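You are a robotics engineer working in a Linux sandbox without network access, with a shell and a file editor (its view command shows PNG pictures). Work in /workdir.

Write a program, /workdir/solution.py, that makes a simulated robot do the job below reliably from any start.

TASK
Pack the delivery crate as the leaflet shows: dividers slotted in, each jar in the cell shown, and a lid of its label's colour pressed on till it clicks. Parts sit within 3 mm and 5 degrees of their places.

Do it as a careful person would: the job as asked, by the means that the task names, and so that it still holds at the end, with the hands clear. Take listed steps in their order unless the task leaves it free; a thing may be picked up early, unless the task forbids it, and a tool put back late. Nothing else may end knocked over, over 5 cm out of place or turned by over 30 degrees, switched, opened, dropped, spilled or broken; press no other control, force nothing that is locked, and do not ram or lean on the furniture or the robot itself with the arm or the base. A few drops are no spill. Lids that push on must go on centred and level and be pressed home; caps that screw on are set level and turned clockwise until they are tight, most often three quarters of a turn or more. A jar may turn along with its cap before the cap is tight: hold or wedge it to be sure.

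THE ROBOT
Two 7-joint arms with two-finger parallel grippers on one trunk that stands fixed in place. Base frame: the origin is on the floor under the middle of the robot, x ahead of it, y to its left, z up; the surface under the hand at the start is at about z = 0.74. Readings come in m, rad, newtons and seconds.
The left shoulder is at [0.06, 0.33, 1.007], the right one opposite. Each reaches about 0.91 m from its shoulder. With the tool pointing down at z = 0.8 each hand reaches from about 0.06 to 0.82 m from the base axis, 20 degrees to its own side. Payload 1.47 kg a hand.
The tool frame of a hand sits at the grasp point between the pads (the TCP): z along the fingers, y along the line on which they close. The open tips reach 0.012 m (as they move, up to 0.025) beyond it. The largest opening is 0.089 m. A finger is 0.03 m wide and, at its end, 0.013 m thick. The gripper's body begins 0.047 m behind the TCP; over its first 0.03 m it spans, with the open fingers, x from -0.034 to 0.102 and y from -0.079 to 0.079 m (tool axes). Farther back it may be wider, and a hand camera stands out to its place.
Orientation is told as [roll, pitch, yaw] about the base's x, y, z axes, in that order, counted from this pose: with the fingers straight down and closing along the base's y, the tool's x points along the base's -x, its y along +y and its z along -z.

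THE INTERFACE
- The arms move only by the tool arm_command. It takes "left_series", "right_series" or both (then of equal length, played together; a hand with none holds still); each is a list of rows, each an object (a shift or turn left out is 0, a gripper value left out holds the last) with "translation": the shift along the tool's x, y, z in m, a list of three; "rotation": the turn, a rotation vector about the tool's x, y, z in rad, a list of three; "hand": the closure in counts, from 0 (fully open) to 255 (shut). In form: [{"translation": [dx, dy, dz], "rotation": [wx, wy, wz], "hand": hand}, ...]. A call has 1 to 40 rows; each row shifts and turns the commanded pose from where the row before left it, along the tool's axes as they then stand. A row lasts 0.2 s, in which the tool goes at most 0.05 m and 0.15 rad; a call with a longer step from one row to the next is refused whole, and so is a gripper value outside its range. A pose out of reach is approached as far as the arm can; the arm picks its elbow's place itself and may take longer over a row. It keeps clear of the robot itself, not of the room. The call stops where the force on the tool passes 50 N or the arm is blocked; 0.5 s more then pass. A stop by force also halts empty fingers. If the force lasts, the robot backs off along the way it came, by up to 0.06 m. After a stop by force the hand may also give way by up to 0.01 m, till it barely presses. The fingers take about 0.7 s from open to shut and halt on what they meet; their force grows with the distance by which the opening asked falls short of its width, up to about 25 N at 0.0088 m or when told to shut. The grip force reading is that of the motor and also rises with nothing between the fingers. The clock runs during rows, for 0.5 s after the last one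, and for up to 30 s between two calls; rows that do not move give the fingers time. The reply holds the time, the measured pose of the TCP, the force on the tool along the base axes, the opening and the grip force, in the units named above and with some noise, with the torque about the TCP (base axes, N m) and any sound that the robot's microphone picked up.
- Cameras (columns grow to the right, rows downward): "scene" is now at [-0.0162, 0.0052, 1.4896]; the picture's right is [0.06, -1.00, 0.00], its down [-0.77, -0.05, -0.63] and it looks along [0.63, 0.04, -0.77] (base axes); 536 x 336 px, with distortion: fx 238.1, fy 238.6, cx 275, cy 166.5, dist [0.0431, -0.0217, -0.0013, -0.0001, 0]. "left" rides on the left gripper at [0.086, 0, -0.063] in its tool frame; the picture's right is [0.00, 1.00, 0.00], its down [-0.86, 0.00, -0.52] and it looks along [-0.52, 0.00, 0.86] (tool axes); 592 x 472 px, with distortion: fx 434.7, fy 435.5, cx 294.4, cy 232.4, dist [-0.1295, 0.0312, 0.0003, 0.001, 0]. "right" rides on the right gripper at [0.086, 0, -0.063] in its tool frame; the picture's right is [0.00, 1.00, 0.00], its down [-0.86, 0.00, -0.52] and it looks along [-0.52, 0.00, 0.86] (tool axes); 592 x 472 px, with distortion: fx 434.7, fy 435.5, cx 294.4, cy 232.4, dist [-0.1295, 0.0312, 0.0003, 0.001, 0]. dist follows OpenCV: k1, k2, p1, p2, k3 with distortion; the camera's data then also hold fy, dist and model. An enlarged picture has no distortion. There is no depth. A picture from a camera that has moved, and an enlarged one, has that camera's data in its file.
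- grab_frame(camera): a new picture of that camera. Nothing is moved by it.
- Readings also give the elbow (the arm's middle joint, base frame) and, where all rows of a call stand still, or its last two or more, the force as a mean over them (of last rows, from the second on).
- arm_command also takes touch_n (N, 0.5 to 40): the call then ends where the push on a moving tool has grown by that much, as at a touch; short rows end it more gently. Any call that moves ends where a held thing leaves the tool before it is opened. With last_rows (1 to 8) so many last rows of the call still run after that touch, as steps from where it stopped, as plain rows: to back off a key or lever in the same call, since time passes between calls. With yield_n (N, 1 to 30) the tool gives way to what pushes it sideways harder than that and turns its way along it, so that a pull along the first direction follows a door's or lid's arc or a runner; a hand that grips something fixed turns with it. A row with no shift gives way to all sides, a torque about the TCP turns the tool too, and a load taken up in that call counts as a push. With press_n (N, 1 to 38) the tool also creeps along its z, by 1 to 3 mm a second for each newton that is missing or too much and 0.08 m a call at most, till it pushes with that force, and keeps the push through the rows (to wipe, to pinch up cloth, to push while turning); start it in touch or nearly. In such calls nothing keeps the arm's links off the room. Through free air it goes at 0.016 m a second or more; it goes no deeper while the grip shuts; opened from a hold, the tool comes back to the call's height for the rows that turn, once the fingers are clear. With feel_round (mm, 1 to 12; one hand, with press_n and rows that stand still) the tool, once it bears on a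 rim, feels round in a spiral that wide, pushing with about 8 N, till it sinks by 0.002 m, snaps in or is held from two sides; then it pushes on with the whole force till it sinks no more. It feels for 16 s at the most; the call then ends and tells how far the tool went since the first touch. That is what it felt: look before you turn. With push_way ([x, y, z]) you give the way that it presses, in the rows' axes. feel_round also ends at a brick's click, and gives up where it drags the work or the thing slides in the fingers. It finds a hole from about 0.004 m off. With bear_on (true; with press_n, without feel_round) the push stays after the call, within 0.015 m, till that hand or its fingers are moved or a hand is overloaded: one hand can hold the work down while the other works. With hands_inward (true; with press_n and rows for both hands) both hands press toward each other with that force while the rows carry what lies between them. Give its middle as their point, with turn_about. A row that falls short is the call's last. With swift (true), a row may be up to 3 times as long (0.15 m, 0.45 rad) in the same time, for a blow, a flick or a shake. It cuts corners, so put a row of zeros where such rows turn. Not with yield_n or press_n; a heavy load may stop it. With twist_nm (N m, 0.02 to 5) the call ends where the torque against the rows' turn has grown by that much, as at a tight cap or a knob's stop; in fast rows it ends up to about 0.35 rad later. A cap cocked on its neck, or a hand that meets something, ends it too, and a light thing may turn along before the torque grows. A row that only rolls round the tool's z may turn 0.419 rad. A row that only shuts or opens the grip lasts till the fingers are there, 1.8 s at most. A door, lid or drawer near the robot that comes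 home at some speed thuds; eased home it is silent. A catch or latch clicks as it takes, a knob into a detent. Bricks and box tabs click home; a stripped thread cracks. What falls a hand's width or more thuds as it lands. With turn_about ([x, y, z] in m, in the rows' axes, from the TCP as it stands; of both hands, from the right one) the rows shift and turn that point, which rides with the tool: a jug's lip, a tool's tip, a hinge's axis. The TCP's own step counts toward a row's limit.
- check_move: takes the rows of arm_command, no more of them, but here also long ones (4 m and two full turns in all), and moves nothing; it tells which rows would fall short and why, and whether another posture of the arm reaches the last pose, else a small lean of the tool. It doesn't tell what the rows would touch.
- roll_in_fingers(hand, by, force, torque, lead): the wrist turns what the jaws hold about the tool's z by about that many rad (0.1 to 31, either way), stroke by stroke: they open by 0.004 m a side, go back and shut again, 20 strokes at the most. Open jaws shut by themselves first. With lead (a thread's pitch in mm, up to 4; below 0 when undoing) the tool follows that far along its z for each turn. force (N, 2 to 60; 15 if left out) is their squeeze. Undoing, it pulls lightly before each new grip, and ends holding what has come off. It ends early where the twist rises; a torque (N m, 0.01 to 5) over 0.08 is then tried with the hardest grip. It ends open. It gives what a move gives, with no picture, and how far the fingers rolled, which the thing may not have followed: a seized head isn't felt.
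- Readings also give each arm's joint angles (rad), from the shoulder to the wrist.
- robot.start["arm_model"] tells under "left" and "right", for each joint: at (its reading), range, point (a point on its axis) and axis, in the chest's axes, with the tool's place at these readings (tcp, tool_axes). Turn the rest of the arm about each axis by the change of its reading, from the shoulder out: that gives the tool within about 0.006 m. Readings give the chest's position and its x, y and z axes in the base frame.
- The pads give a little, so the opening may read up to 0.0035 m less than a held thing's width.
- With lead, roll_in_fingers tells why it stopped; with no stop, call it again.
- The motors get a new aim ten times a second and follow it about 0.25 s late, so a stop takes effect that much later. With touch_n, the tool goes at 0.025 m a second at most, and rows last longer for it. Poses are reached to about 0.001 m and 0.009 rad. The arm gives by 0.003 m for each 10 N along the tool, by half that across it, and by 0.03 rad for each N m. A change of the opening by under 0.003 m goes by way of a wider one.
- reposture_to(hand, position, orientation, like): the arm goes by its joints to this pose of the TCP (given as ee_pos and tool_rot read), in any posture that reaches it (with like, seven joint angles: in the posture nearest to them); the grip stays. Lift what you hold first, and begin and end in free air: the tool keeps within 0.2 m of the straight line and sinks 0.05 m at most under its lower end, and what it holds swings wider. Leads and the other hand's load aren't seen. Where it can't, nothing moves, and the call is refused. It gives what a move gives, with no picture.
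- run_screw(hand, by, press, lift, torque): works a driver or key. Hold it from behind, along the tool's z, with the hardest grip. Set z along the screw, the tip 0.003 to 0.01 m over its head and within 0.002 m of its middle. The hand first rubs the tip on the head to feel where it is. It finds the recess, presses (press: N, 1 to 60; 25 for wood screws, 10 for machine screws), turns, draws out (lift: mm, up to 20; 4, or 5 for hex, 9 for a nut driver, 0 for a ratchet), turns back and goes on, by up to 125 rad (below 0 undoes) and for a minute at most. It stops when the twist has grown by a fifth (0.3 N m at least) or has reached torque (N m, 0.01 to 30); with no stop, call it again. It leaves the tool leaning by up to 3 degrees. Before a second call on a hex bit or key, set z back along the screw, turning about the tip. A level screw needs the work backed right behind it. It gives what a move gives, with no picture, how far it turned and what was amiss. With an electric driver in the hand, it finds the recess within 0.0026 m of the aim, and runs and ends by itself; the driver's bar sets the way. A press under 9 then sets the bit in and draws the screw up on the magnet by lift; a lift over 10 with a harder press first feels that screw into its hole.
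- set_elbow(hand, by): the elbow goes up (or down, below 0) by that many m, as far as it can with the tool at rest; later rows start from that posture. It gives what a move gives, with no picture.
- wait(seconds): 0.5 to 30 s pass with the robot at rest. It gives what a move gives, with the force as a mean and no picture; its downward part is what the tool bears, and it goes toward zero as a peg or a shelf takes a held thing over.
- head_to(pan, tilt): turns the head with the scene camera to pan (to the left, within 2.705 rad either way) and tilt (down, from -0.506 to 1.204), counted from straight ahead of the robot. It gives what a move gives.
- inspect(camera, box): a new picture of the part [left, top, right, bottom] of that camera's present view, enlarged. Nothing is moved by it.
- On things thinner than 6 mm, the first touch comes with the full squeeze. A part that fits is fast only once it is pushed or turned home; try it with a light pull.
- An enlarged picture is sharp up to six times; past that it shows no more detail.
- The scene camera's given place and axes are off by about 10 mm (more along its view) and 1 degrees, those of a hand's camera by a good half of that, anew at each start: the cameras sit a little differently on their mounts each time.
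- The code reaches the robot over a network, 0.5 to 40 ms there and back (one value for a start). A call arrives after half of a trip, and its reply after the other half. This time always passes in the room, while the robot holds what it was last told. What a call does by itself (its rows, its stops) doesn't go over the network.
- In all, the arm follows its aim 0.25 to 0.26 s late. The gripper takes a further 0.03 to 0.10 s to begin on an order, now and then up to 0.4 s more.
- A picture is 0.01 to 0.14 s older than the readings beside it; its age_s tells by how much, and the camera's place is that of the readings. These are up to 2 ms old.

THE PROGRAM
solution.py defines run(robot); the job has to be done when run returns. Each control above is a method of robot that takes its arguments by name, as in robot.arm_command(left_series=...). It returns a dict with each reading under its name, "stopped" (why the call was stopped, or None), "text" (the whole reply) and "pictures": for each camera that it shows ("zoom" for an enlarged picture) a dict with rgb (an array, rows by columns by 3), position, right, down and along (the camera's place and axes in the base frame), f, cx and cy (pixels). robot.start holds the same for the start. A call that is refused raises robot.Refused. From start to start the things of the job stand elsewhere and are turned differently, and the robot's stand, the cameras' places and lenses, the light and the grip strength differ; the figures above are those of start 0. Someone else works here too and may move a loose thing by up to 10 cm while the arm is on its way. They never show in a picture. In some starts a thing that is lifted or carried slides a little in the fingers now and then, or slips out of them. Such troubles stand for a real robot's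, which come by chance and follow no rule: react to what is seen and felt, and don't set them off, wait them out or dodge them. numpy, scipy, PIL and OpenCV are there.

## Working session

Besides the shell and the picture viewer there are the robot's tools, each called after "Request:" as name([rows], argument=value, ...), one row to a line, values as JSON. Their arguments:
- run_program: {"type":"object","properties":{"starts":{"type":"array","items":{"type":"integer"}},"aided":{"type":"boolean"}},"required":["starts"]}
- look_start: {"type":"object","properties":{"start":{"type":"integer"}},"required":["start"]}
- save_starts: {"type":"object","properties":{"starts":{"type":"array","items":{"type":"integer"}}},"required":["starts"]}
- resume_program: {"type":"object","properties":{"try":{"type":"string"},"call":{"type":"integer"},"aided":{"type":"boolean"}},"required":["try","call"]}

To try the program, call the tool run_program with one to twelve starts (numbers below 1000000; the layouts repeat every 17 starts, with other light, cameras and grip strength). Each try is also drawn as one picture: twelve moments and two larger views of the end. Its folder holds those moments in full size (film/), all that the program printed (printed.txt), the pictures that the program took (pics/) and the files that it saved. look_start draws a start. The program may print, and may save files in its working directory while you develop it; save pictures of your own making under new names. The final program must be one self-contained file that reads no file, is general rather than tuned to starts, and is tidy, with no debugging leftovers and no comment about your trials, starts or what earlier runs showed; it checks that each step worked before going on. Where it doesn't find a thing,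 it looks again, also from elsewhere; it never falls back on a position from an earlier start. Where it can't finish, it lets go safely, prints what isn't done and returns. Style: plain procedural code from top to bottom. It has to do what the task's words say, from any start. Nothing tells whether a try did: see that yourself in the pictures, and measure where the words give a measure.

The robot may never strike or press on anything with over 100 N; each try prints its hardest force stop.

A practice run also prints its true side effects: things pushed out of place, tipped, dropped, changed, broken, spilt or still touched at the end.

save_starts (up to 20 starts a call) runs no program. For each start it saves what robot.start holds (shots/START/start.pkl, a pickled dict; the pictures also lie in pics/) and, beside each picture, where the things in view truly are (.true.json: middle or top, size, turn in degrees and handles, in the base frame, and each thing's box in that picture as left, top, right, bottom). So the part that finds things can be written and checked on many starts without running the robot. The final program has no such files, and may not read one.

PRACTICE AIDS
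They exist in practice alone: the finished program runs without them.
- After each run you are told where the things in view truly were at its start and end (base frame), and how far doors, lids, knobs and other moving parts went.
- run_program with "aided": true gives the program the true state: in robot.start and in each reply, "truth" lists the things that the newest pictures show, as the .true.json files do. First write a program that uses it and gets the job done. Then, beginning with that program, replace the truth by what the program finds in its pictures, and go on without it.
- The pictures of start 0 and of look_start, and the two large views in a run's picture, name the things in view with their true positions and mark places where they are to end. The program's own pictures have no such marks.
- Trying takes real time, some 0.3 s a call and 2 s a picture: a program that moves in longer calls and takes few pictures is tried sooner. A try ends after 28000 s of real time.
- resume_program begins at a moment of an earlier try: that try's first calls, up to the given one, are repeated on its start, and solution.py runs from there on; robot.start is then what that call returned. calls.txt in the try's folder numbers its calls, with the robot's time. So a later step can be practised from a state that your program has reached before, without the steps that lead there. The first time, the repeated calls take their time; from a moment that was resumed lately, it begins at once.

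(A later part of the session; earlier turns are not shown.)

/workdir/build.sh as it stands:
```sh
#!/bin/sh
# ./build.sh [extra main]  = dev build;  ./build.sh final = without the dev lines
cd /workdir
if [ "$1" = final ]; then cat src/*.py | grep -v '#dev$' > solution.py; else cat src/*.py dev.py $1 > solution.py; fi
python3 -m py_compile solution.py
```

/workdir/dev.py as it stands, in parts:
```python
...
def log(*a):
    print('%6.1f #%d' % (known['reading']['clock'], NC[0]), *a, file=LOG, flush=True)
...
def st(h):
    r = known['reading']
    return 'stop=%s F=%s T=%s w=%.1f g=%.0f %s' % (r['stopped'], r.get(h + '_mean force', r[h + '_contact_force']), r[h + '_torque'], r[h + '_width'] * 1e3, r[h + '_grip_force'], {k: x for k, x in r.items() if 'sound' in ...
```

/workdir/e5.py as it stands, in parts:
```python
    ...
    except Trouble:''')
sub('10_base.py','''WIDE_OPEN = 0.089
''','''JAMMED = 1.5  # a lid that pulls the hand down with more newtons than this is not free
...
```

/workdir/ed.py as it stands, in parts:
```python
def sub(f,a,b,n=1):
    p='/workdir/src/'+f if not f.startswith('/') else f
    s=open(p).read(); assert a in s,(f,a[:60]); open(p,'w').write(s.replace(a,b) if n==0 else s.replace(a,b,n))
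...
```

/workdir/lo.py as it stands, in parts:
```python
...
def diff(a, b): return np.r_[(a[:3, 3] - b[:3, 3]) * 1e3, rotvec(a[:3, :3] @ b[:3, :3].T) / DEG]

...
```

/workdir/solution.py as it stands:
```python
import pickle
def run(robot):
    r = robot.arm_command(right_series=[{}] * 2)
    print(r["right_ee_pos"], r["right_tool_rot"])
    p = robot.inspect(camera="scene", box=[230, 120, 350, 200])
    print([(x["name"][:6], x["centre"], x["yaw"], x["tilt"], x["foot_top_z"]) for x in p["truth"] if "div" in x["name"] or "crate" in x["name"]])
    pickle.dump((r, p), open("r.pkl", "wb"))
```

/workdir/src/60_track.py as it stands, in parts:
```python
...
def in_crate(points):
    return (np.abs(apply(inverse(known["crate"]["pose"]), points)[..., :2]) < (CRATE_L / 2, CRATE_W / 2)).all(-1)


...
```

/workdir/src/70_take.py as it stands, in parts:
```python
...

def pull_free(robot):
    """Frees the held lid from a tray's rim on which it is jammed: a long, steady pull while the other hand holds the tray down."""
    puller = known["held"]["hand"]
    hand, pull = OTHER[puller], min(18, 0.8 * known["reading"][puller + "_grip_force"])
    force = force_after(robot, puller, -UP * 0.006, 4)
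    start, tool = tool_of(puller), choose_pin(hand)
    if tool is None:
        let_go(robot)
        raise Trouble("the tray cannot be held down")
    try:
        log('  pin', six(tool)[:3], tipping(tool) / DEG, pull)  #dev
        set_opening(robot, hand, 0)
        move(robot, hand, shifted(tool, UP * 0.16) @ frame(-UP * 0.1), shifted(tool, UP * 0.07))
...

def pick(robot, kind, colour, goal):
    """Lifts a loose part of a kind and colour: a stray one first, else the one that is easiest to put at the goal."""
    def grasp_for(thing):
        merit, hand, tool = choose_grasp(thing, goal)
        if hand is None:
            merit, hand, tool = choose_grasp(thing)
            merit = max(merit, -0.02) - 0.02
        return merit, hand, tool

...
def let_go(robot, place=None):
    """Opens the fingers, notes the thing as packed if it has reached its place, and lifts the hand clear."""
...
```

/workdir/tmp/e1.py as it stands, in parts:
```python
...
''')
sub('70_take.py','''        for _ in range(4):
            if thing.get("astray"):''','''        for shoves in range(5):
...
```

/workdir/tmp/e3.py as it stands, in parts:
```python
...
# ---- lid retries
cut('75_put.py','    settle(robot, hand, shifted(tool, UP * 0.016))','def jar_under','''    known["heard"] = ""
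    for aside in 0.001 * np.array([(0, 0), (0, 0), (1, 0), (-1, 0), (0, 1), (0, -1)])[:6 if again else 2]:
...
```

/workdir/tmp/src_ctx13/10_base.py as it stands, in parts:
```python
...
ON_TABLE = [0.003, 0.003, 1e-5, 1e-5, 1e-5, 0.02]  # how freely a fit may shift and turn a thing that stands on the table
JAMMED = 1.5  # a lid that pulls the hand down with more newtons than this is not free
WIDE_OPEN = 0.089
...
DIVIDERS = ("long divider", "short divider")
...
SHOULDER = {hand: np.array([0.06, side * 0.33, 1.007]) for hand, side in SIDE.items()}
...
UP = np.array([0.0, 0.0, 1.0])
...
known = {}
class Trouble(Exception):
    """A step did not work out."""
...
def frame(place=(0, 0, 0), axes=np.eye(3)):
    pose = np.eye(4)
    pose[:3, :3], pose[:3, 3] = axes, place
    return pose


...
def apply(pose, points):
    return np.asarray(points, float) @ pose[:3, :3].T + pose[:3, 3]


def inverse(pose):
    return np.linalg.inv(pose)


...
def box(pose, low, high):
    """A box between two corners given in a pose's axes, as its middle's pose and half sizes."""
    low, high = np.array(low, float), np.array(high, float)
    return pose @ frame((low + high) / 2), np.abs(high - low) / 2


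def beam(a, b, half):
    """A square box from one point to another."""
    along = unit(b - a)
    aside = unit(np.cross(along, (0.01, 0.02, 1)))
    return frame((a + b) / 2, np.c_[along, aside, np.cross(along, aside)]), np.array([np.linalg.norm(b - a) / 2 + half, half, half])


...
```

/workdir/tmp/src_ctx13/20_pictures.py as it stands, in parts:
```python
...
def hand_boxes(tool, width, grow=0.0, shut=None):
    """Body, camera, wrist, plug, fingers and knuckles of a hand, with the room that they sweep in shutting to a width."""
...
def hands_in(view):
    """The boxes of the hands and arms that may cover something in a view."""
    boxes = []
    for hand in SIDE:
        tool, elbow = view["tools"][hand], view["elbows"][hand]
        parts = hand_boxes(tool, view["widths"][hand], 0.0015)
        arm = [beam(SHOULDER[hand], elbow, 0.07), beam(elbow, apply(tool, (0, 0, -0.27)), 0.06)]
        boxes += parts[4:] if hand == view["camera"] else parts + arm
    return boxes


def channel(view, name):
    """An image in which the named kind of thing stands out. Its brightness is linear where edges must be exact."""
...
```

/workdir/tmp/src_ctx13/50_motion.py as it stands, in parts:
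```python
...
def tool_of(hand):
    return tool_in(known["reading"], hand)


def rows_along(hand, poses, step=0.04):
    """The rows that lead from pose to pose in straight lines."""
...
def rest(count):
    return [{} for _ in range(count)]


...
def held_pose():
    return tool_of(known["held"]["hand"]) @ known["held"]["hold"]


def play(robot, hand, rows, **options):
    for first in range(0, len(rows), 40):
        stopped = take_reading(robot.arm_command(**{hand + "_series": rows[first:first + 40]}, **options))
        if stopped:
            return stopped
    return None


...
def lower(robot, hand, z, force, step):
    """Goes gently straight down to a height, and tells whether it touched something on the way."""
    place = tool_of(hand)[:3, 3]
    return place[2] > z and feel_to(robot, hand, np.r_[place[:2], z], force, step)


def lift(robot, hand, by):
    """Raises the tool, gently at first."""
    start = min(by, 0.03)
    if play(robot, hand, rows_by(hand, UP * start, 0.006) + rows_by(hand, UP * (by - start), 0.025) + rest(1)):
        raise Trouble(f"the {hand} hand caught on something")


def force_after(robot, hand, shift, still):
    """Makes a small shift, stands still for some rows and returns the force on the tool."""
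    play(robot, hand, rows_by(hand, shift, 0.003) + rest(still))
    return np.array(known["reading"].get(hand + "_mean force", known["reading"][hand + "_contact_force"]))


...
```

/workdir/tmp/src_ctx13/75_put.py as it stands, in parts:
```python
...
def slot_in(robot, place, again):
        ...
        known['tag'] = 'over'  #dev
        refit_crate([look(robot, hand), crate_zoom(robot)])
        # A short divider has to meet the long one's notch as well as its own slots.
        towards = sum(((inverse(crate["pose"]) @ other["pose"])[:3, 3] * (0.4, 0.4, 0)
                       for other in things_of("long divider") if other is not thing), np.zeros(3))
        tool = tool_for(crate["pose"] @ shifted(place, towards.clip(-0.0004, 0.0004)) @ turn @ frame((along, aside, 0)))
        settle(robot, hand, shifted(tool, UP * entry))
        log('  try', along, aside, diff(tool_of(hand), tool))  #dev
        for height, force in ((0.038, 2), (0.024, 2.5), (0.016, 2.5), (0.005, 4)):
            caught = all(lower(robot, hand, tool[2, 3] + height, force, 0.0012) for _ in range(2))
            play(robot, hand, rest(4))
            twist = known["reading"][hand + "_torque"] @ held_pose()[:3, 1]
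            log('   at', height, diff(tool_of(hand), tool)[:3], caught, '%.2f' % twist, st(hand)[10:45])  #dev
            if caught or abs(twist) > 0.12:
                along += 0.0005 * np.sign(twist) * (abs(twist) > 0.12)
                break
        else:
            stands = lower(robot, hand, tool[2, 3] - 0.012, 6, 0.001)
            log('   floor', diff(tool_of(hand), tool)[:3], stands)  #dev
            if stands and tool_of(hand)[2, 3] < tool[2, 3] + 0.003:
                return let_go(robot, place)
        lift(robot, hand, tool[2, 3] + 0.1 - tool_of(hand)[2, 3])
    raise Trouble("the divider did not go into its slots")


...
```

```bash
cd /workdir && cat > tmp/e2.py <<'EOF'
from ed import *
sub('20_pictures.py','''        parts = hand_boxes(tool, view["widths"][hand], 0.0015)
        arm = [beam(SHOULDER[hand], elbow, 0.07), beam(elbow, apply(tool, (0, 0, -0.27)), 0.06)]
        boxes += parts[4:] if hand == view["camera"] else parts + arm
''','''        parts = hand_boxes(tool, view["widths"][hand], 0.0015)
        # The body, its links and the camera cover less than the room that is kept for them.
        parts[:2] = [box(tool, (back, -half, -0.15), (front, half, -0.047))
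                     for back, front, half in ((-0.03, 0.03, 0.048), (-0.01, 0.01, 0.08), (0.03, 0.105, 0.024))]
        arm = [beam(SHOULDER[hand], elbow, 0.07), beam(elbow, apply(tool, (0, 0, -0.27)), 0.06)]
        boxes += parts[-4:] if hand == view["camera"] else parts + arm
''')
sub('75_put.py','''((0.038, 2), (0.024, 2.5), (0.016, 2.5), (0.005, 4)):''','''((0.038, 2), (0.024, 2.5), (0.016, 2.5)):''')
sub('75_put.py','''            stands = lower(robot, hand, tool[2, 3] - 0.012, 6, 0.001)
            log('   floor', diff(tool_of(hand), tool)[:3], stands)  #dev
            if stands and tool_of(hand)[2, 3] < tool[2, 3] + 0.003:
                return let_go(robot, place)
        lift(robot, hand, tool[2, 3] + 0.1 - tool_of(hand)[2, 3])
''','''            # From here on the slots guide it; one that has slid or swung in the fingers meets the floor early.
            for _ in range(2):
                if tool_of(hand)[2, 3] > tool[2, 3] + 0.002:
                    lower(robot, hand, tool[2, 3] - 0.012, 6, 0.001)
                    log('   floor', diff(tool_of(hand), tool)[:3], st(hand))  #dev
        if tool_of(hand)[2, 3] < tool[2, 3] + 0.012 or not draw_out(robot):
            return let_go(robot, place)
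        lift(robot, hand, tool[2, 3] + 0.1 - tool_of(hand)[2, 3])
''')
sub('70_take.py','''def pick(robot, kind, colour, goal):''','''def draw_out(robot):
    """Eases the held divider up and tells whether it came free. One that takes the crate along is lowered again."""
    hand = known["held"]["hand"]
    start = tool_of(hand)[2, 3]
    for _ in range(4):
        force = force_after(robot, hand, UP * 0.01, 5)
        log('  draw', force, known["reading"][hand + "_torque"])  #dev
        if force[2] < -JAMMED:
            lower(robot, hand, start, 6, 0.001)
            return False
    return True


def pick(robot, kind, colour, goal):''')
sub('70_take.py','''            pull_free(robot)
    except Trouble:''','''            pull_free(robot)
        if kind in DIVIDERS and in_crate(thing["pose"][:3, 3]) and not draw_out(robot):
            let_go(robot)
            raise Trouble("the divider is jammed in the crate")
    except Trouble:''')
sub('10_base.py','''# a lid that pulls the hand down''','''# a lid or divider that pulls the hand down''')
EOF
PYTHONPATH=. python3 tmp/e2.py; cat main.py; cat main_drop.py
```

```text
def begin(robot):
    known.update(reading=robot.start, held=None, mount={c:np.zeros(6) for c in ('left','right','scene')}, offset={c:np.zeros(6) for c in SIDE})
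    for c in ('left','right','scene'): known['scene']=make_view(robot.start['pictures'][c],c,robot.start)
def survey(robot):
    for h in SIDE: park(robot,h)
    known['tag']='zc'; zc=zoom(robot,(0.35,-0.26,0.74),(0.80,0.26,0.78))
    known['tag']='zf'; zf=zoom(robot,(0.82,-0.28,0.74),(0.98,0.28,0.98))
    known['tag']='zl'; zl=zoom(robot,(0.38,0.0,0.74),(0.95,0.65,0.80))
    known['tag']='zr'; zr=zoom(robot,(0.38,-0.65,0.74),(0.95,0.0,0.76))
    known['plan']=find_plan(zf)[0]
    crate,q=find_crate(zc); views=[zc]
    for h in SIDE:
        known['tag']='side'
        for x,y in((0.52,0.36),(0.70,0.30)):
            move(robot,h,viewpoint(h,np.array([x,SIDE[h]*y,0.78]),90,0,0.36)); look(robot,h)
        known['tag']='cal'
        for yaw,lean,d,ax,ay in((90,0,0.33,0,0.03),(180,0,0.28,0.045,-0.03),(180,0,0.28,-0.045,0.03),(270,0,0.33,0,0),(200,30,0.27,0,0)):
            move(robot,h,viewpoint(h,crate[:3,3]+(ax,SIDE[h]*ay,CRATE_H),yaw,lean,d)); play(robot,h,rest(2))
            views.append(look(robot,h))
        park(robot,h)
    crate,q=calibrate(views,crate); log('cal',six(crate),np.array(q),known['plan'])
    if dots_on_front(views,crate@flat(0,0,0,np.pi))>dots_on_front(views,crate): crate=crate@flat(0,0,0,np.pi)
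    rack,q=find_rack(zc); log('rack',six(rack),q)
    known['crate']={'kind':'crate','pose':crate}
    known['things']=[known['crate']]+[{'kind':'long' if l==LONG else 'short','pose':p} for l,p in rack_places(rack)]
    for t in robot.start['truth']:
        if 'label' in t['name']: known['things'].append({'kind':'jar','colour':t['name'].split()[0],'pose':flat(*t['centre'][:2],0.742)})
    for c in COLOURS:
        F=[f for f in find_round(zr,'lid',c) if f[1][0,3]<0.86]
        known['things']+=[{'kind':'lid','colour':c,'pose':p} for s,p in F[:2]]
def attempt(robot,f):
    for n in range(3):
        try: return f()
        except Trouble as e:
            log('TROUBLE',e,known['reading']['stopped'],known['reading']['left_ee_pos'],known['reading']['right_ee_pos'])
            if known['held']: raise
            for h in SIDE:
                if apart(tool_of(h),park_pose(h))>0.02:
                    set_opening(robot,h,0.07); lift(robot,h,0.08); known['tag']='trouble'; look(robot,h); park(robot,h)
            zoom(robot,(0.35,-0.5,0.74),(0.9,0.5,0.78)); raise
def run(robot):
    robot=Spy(robot)
    try:
        begin(robot); survey(robot); checkpoint('survey')
        for k,d in enumerate(things_of('long','short')):
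            attempt(robot,lambda:slot_in(robot,pick(robot,d),flat(0,0,CRATE_FLOOR) if k==0 else flat((k-2)*PITCH,0,CRATE_FLOOR,np.pi/2)))
        checkpoint('div')
        for row in (0,1):
            jars=[]
            for col in range(4):
                c=known['plan'][4*row+col]
                jar=min([t for t in things_of('jar') if t['colour']==c and not t.get('packed')],key=lambda t:apart(t['pose'],flat(0.06,0.33,0)))
                attempt(robot,lambda:stand_in(robot,pick(robot,jar),flat((col-1.5)*PITCH,(0.5-row)*PITCH,CRATE_FLOOR))); jars.append(jar)
            checkpoint('jars%d'%row)
            for jar in jars:
                lid=min([t for t in things_of('lid') if t['colour']==jar['colour'] and not t.get('packed')],key=lambda t:apart(t['pose'],flat(0.06,-0.33,0)))
                attempt(robot,lambda:press_on(robot,pick(robot,lid),jar))
            checkpoint('lids%d'%row)
            break
        for h in SIDE: park(robot,h)
    except Trouble as e: print(e)
    finally: dump()


# ---- dev experiments: short job, with deliberate drops
import os
LAYOUTS = LAYOUT_TABLE
ARM = {'at': None}
_play = play
_carry = carry
def carry(robot, goal):
    if ARM.get('top') is not None:
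        by, hand = ARM.pop('top'), known['held']['hand']
        _play(robot, hand, rows_by(hand, by, 0.01) + rest(2))
        robot.arm_command(**{hand + '_series': [{'hand': 40}] + rest(2)})
        log('DROP at top', by)
        _play(robot, hand, [{'hand': 255}] + rest(2))
    return _carry(robot, goal)
def play(robot, hand, rows, **options):
    if ARM['at'] is not None and holds(hand) and not options and len(rows) > 5 and held_pose()[2, 3] > TABLE + 0.09 and 'translation' in rows[0]:
        n = len([r for r in rows if r]); k = max(1, min(int(ARM['at'] * n), 30)); ARM['at'] = None
        rows = [dict(r) for r in rows[:k]]; rows[-1]['hand'] = 40
        robot.arm_command(**{hand + '_series': rows + rest(2)})
        log('DROP at row', k, 'of', n)
        return _play(robot, hand, [{'hand': 255}] + rest(2))
    return _play(robot, hand, rows, **options)

def run(robot):
    robot = Spy(robot)
    crate = {"kind": "crate", "pose": np.eye(4)}
    known.update(reading=robot.start, heard="", held=None, hand="right", crate=crate, things=[crate],
                 offset={hand: np.zeros(6) for hand in SIDE}, mount={camera: np.zeros(6) for camera in ("left", "right", "scene")}, balance={camera: np.ones(3) for camera in CAMERAS})
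    forget_failures()
    for camera in known["mount"]:
        known["scene"] = make_view(robot.start["pictures"][camera], camera, robot.start)
    T = robot.start['truth']; T = T['things'] if isinstance(T, dict) else T
    key = [t for t in T if 'crate' in t['name']][0]['centre'][:2] + [t for t in T if t['name'] == 'long divider'][0]['centre'][:2]
    layout = int(np.argmin(np.linalg.norm(np.array(LAYOUTS) - key, axis=1)))
    rng = np.random.default_rng(layout + SEED)
    log('layout', layout, os.getcwd())
    try:
        keep_trying(robot, withdraw, 2)
        for step in (measure_crate, read_leaflet, find_dividers, survey):
            keep_trying(robot, step, 5)
        steps = leaflet_steps()
        for job in SCENARIO[layout].split():
            log('JOB', job)
            if job == 'corner':
                goal = known['crate']['pose'] @ steps[8][3]
                worst = min(things_of('lid'), key=lambda t: choose_grasp(t)[0])
                log('worst', worst['colour'], six(worst['pose']), choose_grasp(worst)[0])
                known['tried'] = [t for t in things_of('lid') if t is not worst] * 30
                def step(robot, attempt):
                    if attempt: survey(robot, attempt - 1)
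                    pick(robot, 'lid', worst['colour'], goal)
                keep_trying(robot, step, 3)
                known['tried'] = []
                set_aside(robot, free_spot(goal))
                continue
            if job == 'far':
                goal = known['crate']['pose'] @ steps[4][3]
                worst = min(things_of('jar'), key=lambda t: choose_grasp(t, goal)[0])
                log('worst', worst['colour'], six(worst['pose']))
                known['tried'] = [t for t in things_of('jar') if t is not worst] * 30
                job = str([k for k, s in enumerate(steps) if s[1] == 'jar' and s[2] == worst['colour']][0])
            k = int(job.rstrip('ds')); _, kind, colour, place = steps[k]
            ARM['at'] = rng.uniform(0.05, 0.8) if job.endswith('d') else None
            if job.endswith('s'): ARM['top'] = np.r_[rng.choice([-1, 1]) * rng.uniform(0.003, 0.012), rng.normal() * 0.004, rng.uniform(-0.03, 0)]
            checkpoint(k)
            keep_trying(robot, functools.partial(pack, kind=kind, colour=colour, place=place), 9)
        print('done')
    except Trouble as trouble:
        print(f"Stopped because {trouble}.")
    finally:
        dump()
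    keep_trying(robot, withdraw, 3)
```

```bash
cd /workdir && cat > tmp/main_div.py <<'EOF'

# ---- dev experiment: dividers only, with errors put into the program's idea of the hold, and a forced jam
_ls = leaflet_steps
def leaflet_steps():
    return _ls()[:4]
def check_all(robot, attempt):
    pass
RNG = []; SEEN = []
_slot = slot_in
def slot_in(robot, place, again):
    if not RNG: RNG.append(np.random.default_rng(int(abs(known['crate']['pose'][0, 3]) * 1e6) + 5))
    if not any(place is p for p in SEEN):
        SEEN.append(place)
        e = RNG[0].uniform((-0.002, -0.009, -6 * DEG), (0.002, 0.003, 6 * DEG)) * (1, 1, 0.5 if len(SEEN) == 1 else 1)
        pads = frame(UP * 0.012)
        known['held']['hold'] = pads @ frame((e[0], 0, e[1]), rot((0, e[2], 0))) @ inverse(pads) @ known['held']['hold']
        log('INJECT', e * (1e3, 1e3, 1 / DEG))
    return _slot(robot, place, again)
_let = let_go
JAM = [1]
def let_go(robot, place=None):
    if place is not None and len(SEEN) == 2 and JAM:
        JAM.pop(); hand = known['held']['hand']; t = tool_of(hand)
        turn = RNG[0].choice([-1, 1]) * RNG[0].uniform(3, 7) * DEG
        axis = held_pose()[:3, 0]
        play(robot, hand, rows_along(hand, (t, frame(t[:3, 3] + UP * 0.002, rot(axis * turn) @ t[:3, :3]))) + rest(3))
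        log('JAMTEST', turn / DEG, st(hand))
        free = draw_out(robot)
        log('JAMTEST free', free, [(x['name'][:6], x['centre'], x['tilt']) for x in robot.grab_frame(camera=hand)['truth'] if 'crate' in x['name']])
        if free:
            lift(robot, hand, 0.06)
            return _slot(robot, place, False)
    return _let(robot, place)
EOF
./build.sh tmp/main_div.py
```

```text
(no output)
```

Request:
run_program(starts=[0,1,2,5,7,9,12,13], aided=true)

```text
start 0: the program ran to its end; ended at 480 s after 237 calls; force stops 0; side effects: none; picture: runs/035_start0/film.png
truly, at the start (base frame, m): delivery crate middle [0.499, -0.06, 0.759], turned -90.0 degrees; long divider middle [0.646, -0.05, 0.767], turned -90.0 degrees; short divider middle [0.682, -0.05, 0.767], turned -90.0 degrees; short divider middle [0.718, -0.05, 0.767], turned -90.0 degrees; short divider middle [0.754, -0.05, 0.767], turned -90.0 degrees; yellow label jar middle [0.735, 0.366, 0.783], turned 79.0 degrees; red label jar middle [0.486, 0.28, 0.783], turned 96.0 degrees; green label jar middle [0.714, 0.077, 0.779], turned -83.0 degrees; blue label jar middle [0.674, 0.47, 0.779], turned -47.0 degrees; green label jar middle [0.61, 0.278, 0.783], turned 160.0 degrees; yellow label jar middle [0.7, 0.265, 0.783], turned -65.0 degrees; blue label jar middle [0.71, 0.186, 0.783], turned -95.0 degrees; red label jar middle [0.455, 0.449, 0.779], turned 95.0 degrees; yellow jar lid middle [0.471, -0.337, 0.751], turned -179.0 degrees; red jar lid middle [0.702, -0.188, 0.747], turned 75.0 degrees; green jar lid middle [0.626, -0.301, 0.751], turned -6.0 degrees
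truly, at the end (base frame, m): delivery crate middle [0.5, -0.057, 0.759], turned -91.0 degrees; long divider middle [0.501, -0.056, 0.769], turned -91.0 degrees; short divider middle [0.502, 0.013, 0.769], turned 179.0 degrees; short divider middle [0.501, -0.056, 0.769], turned 180.0 degrees; short divider middle [0.499, -0.126, 0.777], turned 179.0 degrees; yellow label jar middle [0.735, 0.366, 0.783], turned 79.0 degrees; red label jar middle [0.486, 0.28, 0.783], turned 96.0 degrees; green label jar middle [0.714, 0.077, 0.779], turned -83.0 degrees; blue label jar middle [0.674, 0.47, 0.779], turned -47.0 degrees; green label jar middle [0.61, 0.278, 0.783], turned 160.0 degrees; yellow label jar middle [0.7, 0.265, 0.783], turned -65.0 degrees; blue label jar middle [0.71, 0.186, 0.783], turned -95.0 degrees; red label jar middle [0.455, 0.449, 0.779], turned 95.0 degrees; yellow jar lid middle [0.471, -0.337, 0.751], turned -179.0 degrees; red jar lid middle [0.702, -0.188, 0.747], turned 75.0 degrees; green jar lid middle [0.626, -0.301, 0.751], turned -6.0 degrees
The crate is packed.

start 1: the program ran to its end; ended at 443 s after 209 calls; force stops 0; side effects: none; picture: runs/035_start1/film.png
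truly, at the start (base frame, m): delivery crate middle [0.52, -0.05, 0.759], turned -90.0 degrees; long divider middle [0.638, -0.045, 0.767], turned -93.0 degrees; short divider middle [0.674, -0.047, 0.767], turned -93.0 degrees; short divider middle [0.71, -0.049, 0.767], turned -93.0 degrees; short divider middle [0.746, -0.051, 0.767], turned -93.0 degrees; yellow label jar middle [0.737, 0.171, 0.783], turned 13.0 degrees; red label jar middle [0.48, 0.343, 0.783], turned -117.0 degrees; green label jar middle [0.812, 0.011, 0.779], turned -168.0 degrees; blue label jar middle [0.469, 0.185, 0.783], turned 88.0 degrees; green label jar middle [0.684, 0.277, 0.783], turned -101.0 degrees; yellow label jar middle [0.7, 0.368, 0.783], turned 126.0 degrees; blue label jar middle [0.51, 0.48, 0.779], turned 140.0 degrees; red label jar middle [0.685, 0.473, 0.779], turned -23.0 degrees; yellow jar lid middle [0.494, -0.432, 0.751], turned -85.0 degrees; red jar lid middle [0.747, -0.186, 0.747], turned 57.0 degrees; green jar lid middle [0.726, -0.4, 0.751], turned 27.0 degrees
truly, at the end (base frame, m): delivery crate middle [0.519, -0.048, 0.759], turned -90.0 degrees; long divider middle [0.519, -0.048, 0.769], turned -91.0 degrees; short divider middle [0.52, 0.022, 0.769], turned 180.0 degrees; short divider middle [0.519, -0.048, 0.769], turned 180.0 degrees; short divider middle [0.518, -0.118, 0.769], turned 180.0 degrees; yellow label jar middle [0.737, 0.171, 0.783], turned 13.0 degrees; red label jar middle [0.48, 0.343, 0.783], turned -117.0 degrees; green label jar middle [0.812, 0.011, 0.779], turned -168.0 degrees; blue label jar middle [0.469, 0.185, 0.783], turned 88.0 degrees; green label jar middle [0.684, 0.277, 0.783], turned -101.0 degrees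; yellow label jar middle [0.7, 0.368, 0.783], turned 126.0 degrees; blue label jar middle [0.51, 0.48, 0.779], turned 140.0 degrees; red label jar middle [0.685, 0.473, 0.779], turned -23.0 degrees; yellow jar lid middle [0.494, -0.432, 0.751], turned -85.0 degrees; red jar lid middle [0.747, -0.186, 0.747], turned 57.0 degrees; green jar lid middle [0.726, -0.4, 0.751], turned 27.0 degrees
The crate is packed.

start 2: the program ran to its end; ended at 518 s after 252 calls; force stops 0; side effects: none; picture: runs/035_start2/film.png
truly, at the start (base frame, m): delivery crate middle [0.509, -0.009, 0.759], turned -91.0 degrees; long divider middle [0.64, 0.012, 0.767], turned -83.0 degrees; short divider middle [0.676, 0.017, 0.767], turned -83.0 degrees; short divider middle [0.712, 0.021, 0.767], turned -83.0 degrees; short divider middle [0.747, 0.026, 0.767], turned -83.0 degrees; yellow label jar middle [0.597, 0.4, 0.783], turned 58.0 degrees; red label jar middle [0.69, 0.401, 0.783], turned 93.0 degrees; green label jar middle [0.916, 0.236, 0.779], turned 174.0 degrees; blue label jar middle [0.496, 0.219, 0.783], turned -4.0 degrees; green label jar middle [0.453, 0.478, 0.779], turned 57.0 degrees; yellow label jar middle [0.7, 0.315, 0.783], turned -65.0 degrees; blue label jar middle [0.6, 0.231, 0.783], turned -115.0 degrees; red label jar middle [0.522, 0.312, 0.783], turned 92.0 degrees; yellow jar lid middle [0.5, -0.315, 0.751], turned -90.0 degrees; red jar lid middle [0.603, -0.234, 0.751], turned -138.0 degrees; green jar lid middle [0.718, -0.512, 0.747], turned -25.0 degrees
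truly, at the end (base frame, m): delivery crate middle [0.508, -0.008, 0.759], turned -91.0 degrees; long divider middle [0.508, -0.009, 0.769], turned -90.0 degrees; short divider middle [0.509, 0.062, 0.769], turned -1.0 degrees; short divider middle [0.507, -0.009, 0.769], turned -1.0 degrees; short divider middle [0.508, -0.079, 0.769], turned -1.0 degrees; yellow label jar middle [0.597, 0.4, 0.783], turned 58.0 degrees; red label jar middle [0.69, 0.401, 0.783], turned 93.0 degrees; green label jar middle [0.916, 0.236, 0.779], turned 174.0 degrees; blue label jar middle [0.496, 0.219, 0.783], turned -4.0 degrees; green label jar middle [0.453, 0.478, 0.779], turned 57.0 degrees; yellow label jar middle [0.7, 0.315, 0.783], turned -65.0 degrees; blue label jar middle [0.6, 0.231, 0.783], turned -115.0 degrees; red label jar middle [0.522, 0.312, 0.783], turned 92.0 degrees; yellow jar lid middle [0.5, -0.315, 0.751], turned -90.0 degrees; red jar lid middle [0.603, -0.234, 0.751], turned -138.0 degrees; green jar lid middle [0.718, -0.512, 0.747], turned -25.0 degrees
The crate is packed.

start 5: the program ran to its end; ended at 441 s after 215 calls; force stops 0; side effects: none; picture: runs/035_start5/film.png
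truly, at the start (base frame, m): delivery crate middle [0.467, 0.04, 0.759], turned -88.0 degrees; long divider middle [0.587, 0.051, 0.767], turned -87.0 degrees; short divider middle [0.623, 0.053, 0.767], turned -87.0 degrees; short divider middle [0.659, 0.055, 0.767], turned -87.0 degrees; short divider middle [0.695, 0.057, 0.767], turned -87.0 degrees; yellow label jar middle [0.82, 0.325, 0.779], turned -124.0 degrees; red label jar middle [0.521, 0.364, 0.783], turned -99.0 degrees; green label jar middle [0.77, 0.139, 0.779], turned 91.0 degrees; blue label jar middle [0.643, 0.347, 0.783], turned 88.0 degrees; green label jar middle [0.457, 0.462, 0.783], turned -66.0 degrees; yellow label jar middle [0.593, 0.451, 0.783], turned -176.0 degrees; blue label jar middle [0.55, 0.26, 0.783], turned 74.0 degrees; red label jar middle [0.685, 0.564, 0.779], turned -26.0 degrees; yellow jar lid middle [0.429, -0.191, 0.751], turned -67.0 degrees; red jar lid middle [0.759, -0.116, 0.747], turned -30.0 degrees; green jar lid middle [0.494, -0.453, 0.747], turned -137.0 degrees
truly, at the end (base frame, m): delivery crate middle [0.467, 0.039, 0.759], turned -88.0 degrees; long divider middle [0.466, 0.039, 0.769], turned -88.0 degrees; short divider middle [0.465, 0.109, 0.769], turned 2.0 degrees; short divider middle [0.466, 0.039, 0.769], turned 2.0 degrees; short divider middle [0.469, -0.031, 0.769], turned 2.0 degrees; yellow label jar middle [0.82, 0.325, 0.779], turned -124.0 degrees; red label jar middle [0.521, 0.364, 0.783], turned -99.0 degrees; green label jar middle [0.77, 0.139, 0.779], turned 91.0 degrees; blue label jar middle [0.643, 0.347, 0.783], turned 88.0 degrees; green label jar middle [0.457, 0.462, 0.783], turned -66.0 degrees; yellow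 label jar middle [0.593, 0.451, 0.783], turned -176.0 degrees; blue label jar middle [0.55, 0.26, 0.783], turned 74.0 degrees; red label jar middle [0.685, 0.564, 0.779], turned -26.0 degrees; yellow jar lid middle [0.429, -0.191, 0.751], turned -67.0 degrees; red jar lid middle [0.759, -0.116, 0.747], turned -30.0 degrees; green jar lid middle [0.494, -0.453, 0.747], turned -137.0 degrees
The crate is packed.

start 7: the program ran to its end; ended at 457 s after 215 calls; force stops 0; side effects: none; picture: runs/035_start7/film.png
truly, at the start (base frame, m): delivery crate middle [0.525, 0.043, 0.759], turned -96.0 degrees; long divider middle [0.646, 0.05, 0.767], turned -90.0 degrees; short divider middle [0.682, 0.05, 0.767], turned -90.0 degrees; short divider middle [0.718, 0.05, 0.767], turned -90.0 degrees; short divider middle [0.754, 0.05, 0.767], turned -90.0 degrees; yellow label jar middle [0.819, 0.318, 0.779], turned -162.0 degrees; red label jar middle [0.461, 0.461, 0.783], turned -42.0 degrees; green label jar middle [0.73, 0.183, 0.779], turned 95.0 degrees; blue label jar middle [0.699, 0.474, 0.783], turned -140.0 degrees; green label jar middle [0.555, 0.488, 0.783], turned 109.0 degrees; yellow label jar middle [0.609, 0.393, 0.783], turned 38.0 degrees; blue label jar middle [0.463, 0.296, 0.783], turned -47.0 degrees; red label jar middle [0.484, 0.383, 0.783], turned -89.0 degrees; yellow jar lid middle [0.521, -0.259, 0.751], turned -64.0 degrees; red jar lid middle [0.666, -0.161, 0.751], turned 71.0 degrees; green jar lid middle [0.757, -0.102, 0.747], turned 36.0 degrees
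truly, at the end (base frame, m): delivery crate middle [0.523, 0.04, 0.759], turned -96.0 degrees; long divider middle [0.523, 0.039, 0.769], turned -96.0 degrees; short divider middle [0.53, 0.109, 0.769], turned -5.0 degrees; short divider middle [0.522, 0.039, 0.769], turned -6.0 degrees; short divider middle [0.515, -0.03, 0.769], turned -5.0 degrees; yellow label jar middle [0.819, 0.318, 0.779], turned -162.0 degrees; red label jar middle [0.461, 0.461, 0.783], turned -42.0 degrees; green label jar middle [0.73, 0.183, 0.779], turned 95.0 degrees; blue label jar middle [0.699, 0.474, 0.783], turned -140.0 degrees; green label jar middle [0.555, 0.488, 0.783], turned 109.0 degrees; yellow label jar middle [0.609, 0.393, 0.783], turned 38.0 degrees; blue label jar middle [0.463, 0.296, 0.783], turned -47.0 degrees; red label jar middle [0.484, 0.383, 0.783], turned -89.0 degrees; yellow jar lid middle [0.521, -0.259, 0.751], turned -64.0 degrees; red jar lid middle [0.666, -0.161, 0.751], turned 71.0 degrees; green jar lid middle [0.757, -0.102, 0.747], turned 36.0 degrees
The crate is packed.

start 9: the program ran to its end; ended at 533 s after 250 calls; force stops 0; side effects: none; picture: runs/035_start9/film.png
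truly, at the start (base frame, m): delivery crate middle [0.518, -0.059, 0.759], turned -90.0 degrees; long divider middle [0.646, -0.05, 0.767], turned -90.0 degrees; short divider middle [0.682, -0.05, 0.767], turned -90.0 degrees; short divider middle [0.718, -0.05, 0.767], turned -90.0 degrees; short divider middle [0.754, -0.05, 0.767], turned -90.0 degrees; yellow label jar middle [0.686, 0.365, 0.783], turned -139.0 degrees; red label jar middle [0.5, 0.349, 0.783], turned -90.0 degrees; green label jar middle [0.506, 0.445, 0.779], turned -161.0 degrees; blue label jar middle [0.656, 0.278, 0.783], turned 24.0 degrees; green label jar middle [0.81, 0.206, 0.779], turned -3.0 degrees; yellow label jar middle [0.737, 0.083, 0.779], turned 134.0 degrees; blue label jar middle [0.614, 0.159, 0.783], turned -143.0 degrees; red label jar middle [0.576, 0.336, 0.783], turned 174.0 degrees; yellow jar lid middle [0.584, -0.463, 0.751], turned -17.0 degrees; red jar lid middle [0.813, -0.273, 0.747], turned 176.0 degrees; green jar lid middle [0.729, -0.199, 0.747], turned 150.0 degrees
truly, at the end (base frame, m): delivery crate middle [0.518, -0.056, 0.759], turned -90.0 degrees; long divider middle [0.518, -0.056, 0.769], turned -90.0 degrees; short divider middle [0.517, 0.015, 0.769], turned -180.0 degrees; short divider middle [0.518, -0.055, 0.769], turned -180.0 degrees; short divider middle [0.517, -0.125, 0.769], turned -180.0 degrees; yellow label jar middle [0.686, 0.365, 0.783], turned -139.0 degrees; red label jar middle [0.5, 0.349, 0.783], turned -90.0 degrees; green label jar middle [0.506, 0.445, 0.779], turned -161.0 degrees; blue label jar middle [0.656, 0.278, 0.783], turned 24.0 degrees; green label jar middle [0.81, 0.206, 0.779], turned -3.0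 degrees; yellow label jar middle [0.737, 0.083, 0.779], turned 134.0 degrees; blue label jar middle [0.614, 0.159, 0.783], turned -143.0 degrees; red label jar middle [0.576, 0.336, 0.783], turned 174.0 degrees; yellow jar lid middle [0.584, -0.463, 0.751], turned -17.0 degrees; red jar lid middle [0.813, -0.273, 0.747], turned 176.0 degrees; green jar lid middle [0.729, -0.199, 0.747], turned 150.0 degrees
The crate is packed.

start 12: the program ran to its end; ended at 522 s after 253 calls; force stops 0; side effects: none; picture: runs/035_start12/film.png
truly, at the start (base frame, m): delivery crate middle [0.513, -0.054, 0.759], turned -91.0 degrees; long divider middle [0.644, -0.045, 0.767], turned -88.0 degrees; short divider middle [0.68, -0.044, 0.767], turned -88.0 degrees; short divider middle [0.716, -0.042, 0.767], turned -88.0 degrees; short divider middle [0.752, -0.041, 0.767], turned -88.0 degrees; yellow label jar middle [0.73, 0.453, 0.779], turned -1.0 degrees; red label jar middle [0.5, 0.327, 0.783], turned 32.0 degrees; green label jar middle [0.66, 0.175, 0.783], turned -166.0 degrees; blue label jar middle [0.488, 0.466, 0.779], turned -143.0 degrees; green label jar middle [0.741, 0.349, 0.783], turned 104.0 degrees; yellow label jar middle [0.477, 0.176, 0.783], turned 140.0 degrees; blue label jar middle [0.824, 0.14, 0.779], turned -9.0 degrees; red label jar middle [0.602, 0.272, 0.783], turned 178.0 degrees; yellow jar lid middle [0.571, -0.369, 0.751], turned 8.0 degrees; red jar lid middle [0.799, -0.192, 0.747], turned 51.0 degrees; green jar lid middle [0.472, -0.456, 0.751], turned 5.0 degrees
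truly, at the end (base frame, m): delivery crate middle [0.511, -0.056, 0.759], turned -91.0 degrees; long divider middle [0.511, -0.056, 0.769], turned -91.0 degrees; short divider middle [0.512, 0.014, 0.769], turned 179.0 degrees; short divider middle [0.511, -0.056, 0.769], turned 179.0 degrees; short divider middle [0.51, -0.126, 0.769], turned 179.0 degrees; yellow label jar middle [0.73, 0.453, 0.779], turned -1.0 degrees; red label jar middle [0.5, 0.327, 0.783], turned 32.0 degrees; green label jar middle [0.66, 0.175, 0.783], turned -166.0 degrees; blue label jar middle [0.488, 0.466, 0.779], turned -143.0 degrees; green label jar middle [0.741, 0.349, 0.783], turned 104.0 degrees; yellow label jar middle [0.477, 0.176, 0.783], turned 140.0 degrees; blue label jar middle [0.824, 0.14, 0.779], turned -9.0 degrees; red label jar middle [0.602, 0.272, 0.783], turned 178.0 degrees; yellow jar lid middle [0.571, -0.369, 0.751], turned 8.0 degrees; red jar lid middle [0.799, -0.192, 0.747], turned 51.0 degrees; green jar lid middle [0.472, -0.456, 0.751], turned 5.0 degrees
The crate is packed.

start 13: the program ran to its end; ended at 503 s after 247 calls; force stops 0; side effects: none; picture: runs/035_start13/film.png
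truly, at the start (base frame, m): delivery crate middle [0.448, -0.062, 0.759], turned -88.0 degrees; long divider middle [0.6, -0.044, 0.767], turned -99.0 degrees; short divider middle [0.635, -0.05, 0.767], turned -99.0 degrees; short divider middle [0.671, -0.056, 0.767], turned -99.0 degrees; short divider middle [0.706, -0.062, 0.767], turned -99.0 degrees; yellow label jar middle [0.672, 0.356, 0.783], turned -130.0 degrees; red label jar middle [0.449, 0.348, 0.783], turned -38.0 degrees; green label jar middle [0.632, 0.157, 0.783], turned 178.0 degrees; blue label jar middle [0.488, 0.183, 0.783], turned 141.0 degrees; green label jar middle [0.564, 0.29, 0.783], turned 137.0 degrees; yellow label jar middle [0.676, 0.252, 0.783], turned -67.0 degrees; blue label jar middle [0.627, 0.473, 0.779], turned -16.0 degrees; red label jar middle [0.477, 0.259, 0.783], turned -92.0 degrees; yellow jar lid middle [0.536, -0.374, 0.751], turned 9.0 degrees; red jar lid middle [0.77, -0.198, 0.747], turned -91.0 degrees; green jar lid middle [0.635, -0.261, 0.751], turned 82.0 degrees
truly, at the end (base frame, m): delivery crate middle [0.446, -0.06, 0.759], turned -88.0 degrees; long divider middle [0.446, -0.061, 0.769], turned -88.0 degrees; short divider middle [0.444, 0.01, 0.769], turned -178.0 degrees; short divider middle [0.446, -0.06, 0.769], turned -178.0 degrees; short divider middle [0.447, -0.13, 0.777], turned -178.0 degrees; yellow label jar middle [0.672, 0.356, 0.783], turned -130.0 degrees; red label jar middle [0.449, 0.348, 0.783], turned -38.0 degrees; green label jar middle [0.632, 0.157, 0.783], turned 178.0 degrees; blue label jar middle [0.488, 0.183, 0.783], turned 141.0 degrees; green label jar middle [0.564, 0.29, 0.783], turned 137.0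 degrees; yellow label jar middle [0.676, 0.252, 0.783], turned -67.0 degrees; blue label jar middle [0.627, 0.473, 0.779], turned -16.0 degrees; red label jar middle [0.477, 0.259, 0.783], turned -92.0 degrees; yellow jar lid middle [0.536, -0.374, 0.751], turned 9.0 degrees; red jar lid middle [0.77, -0.198, 0.747], turned -91.0 degrees; green jar lid middle [0.635, -0.261, 0.751], turned 82.0 degrees
The crate is packed.
```

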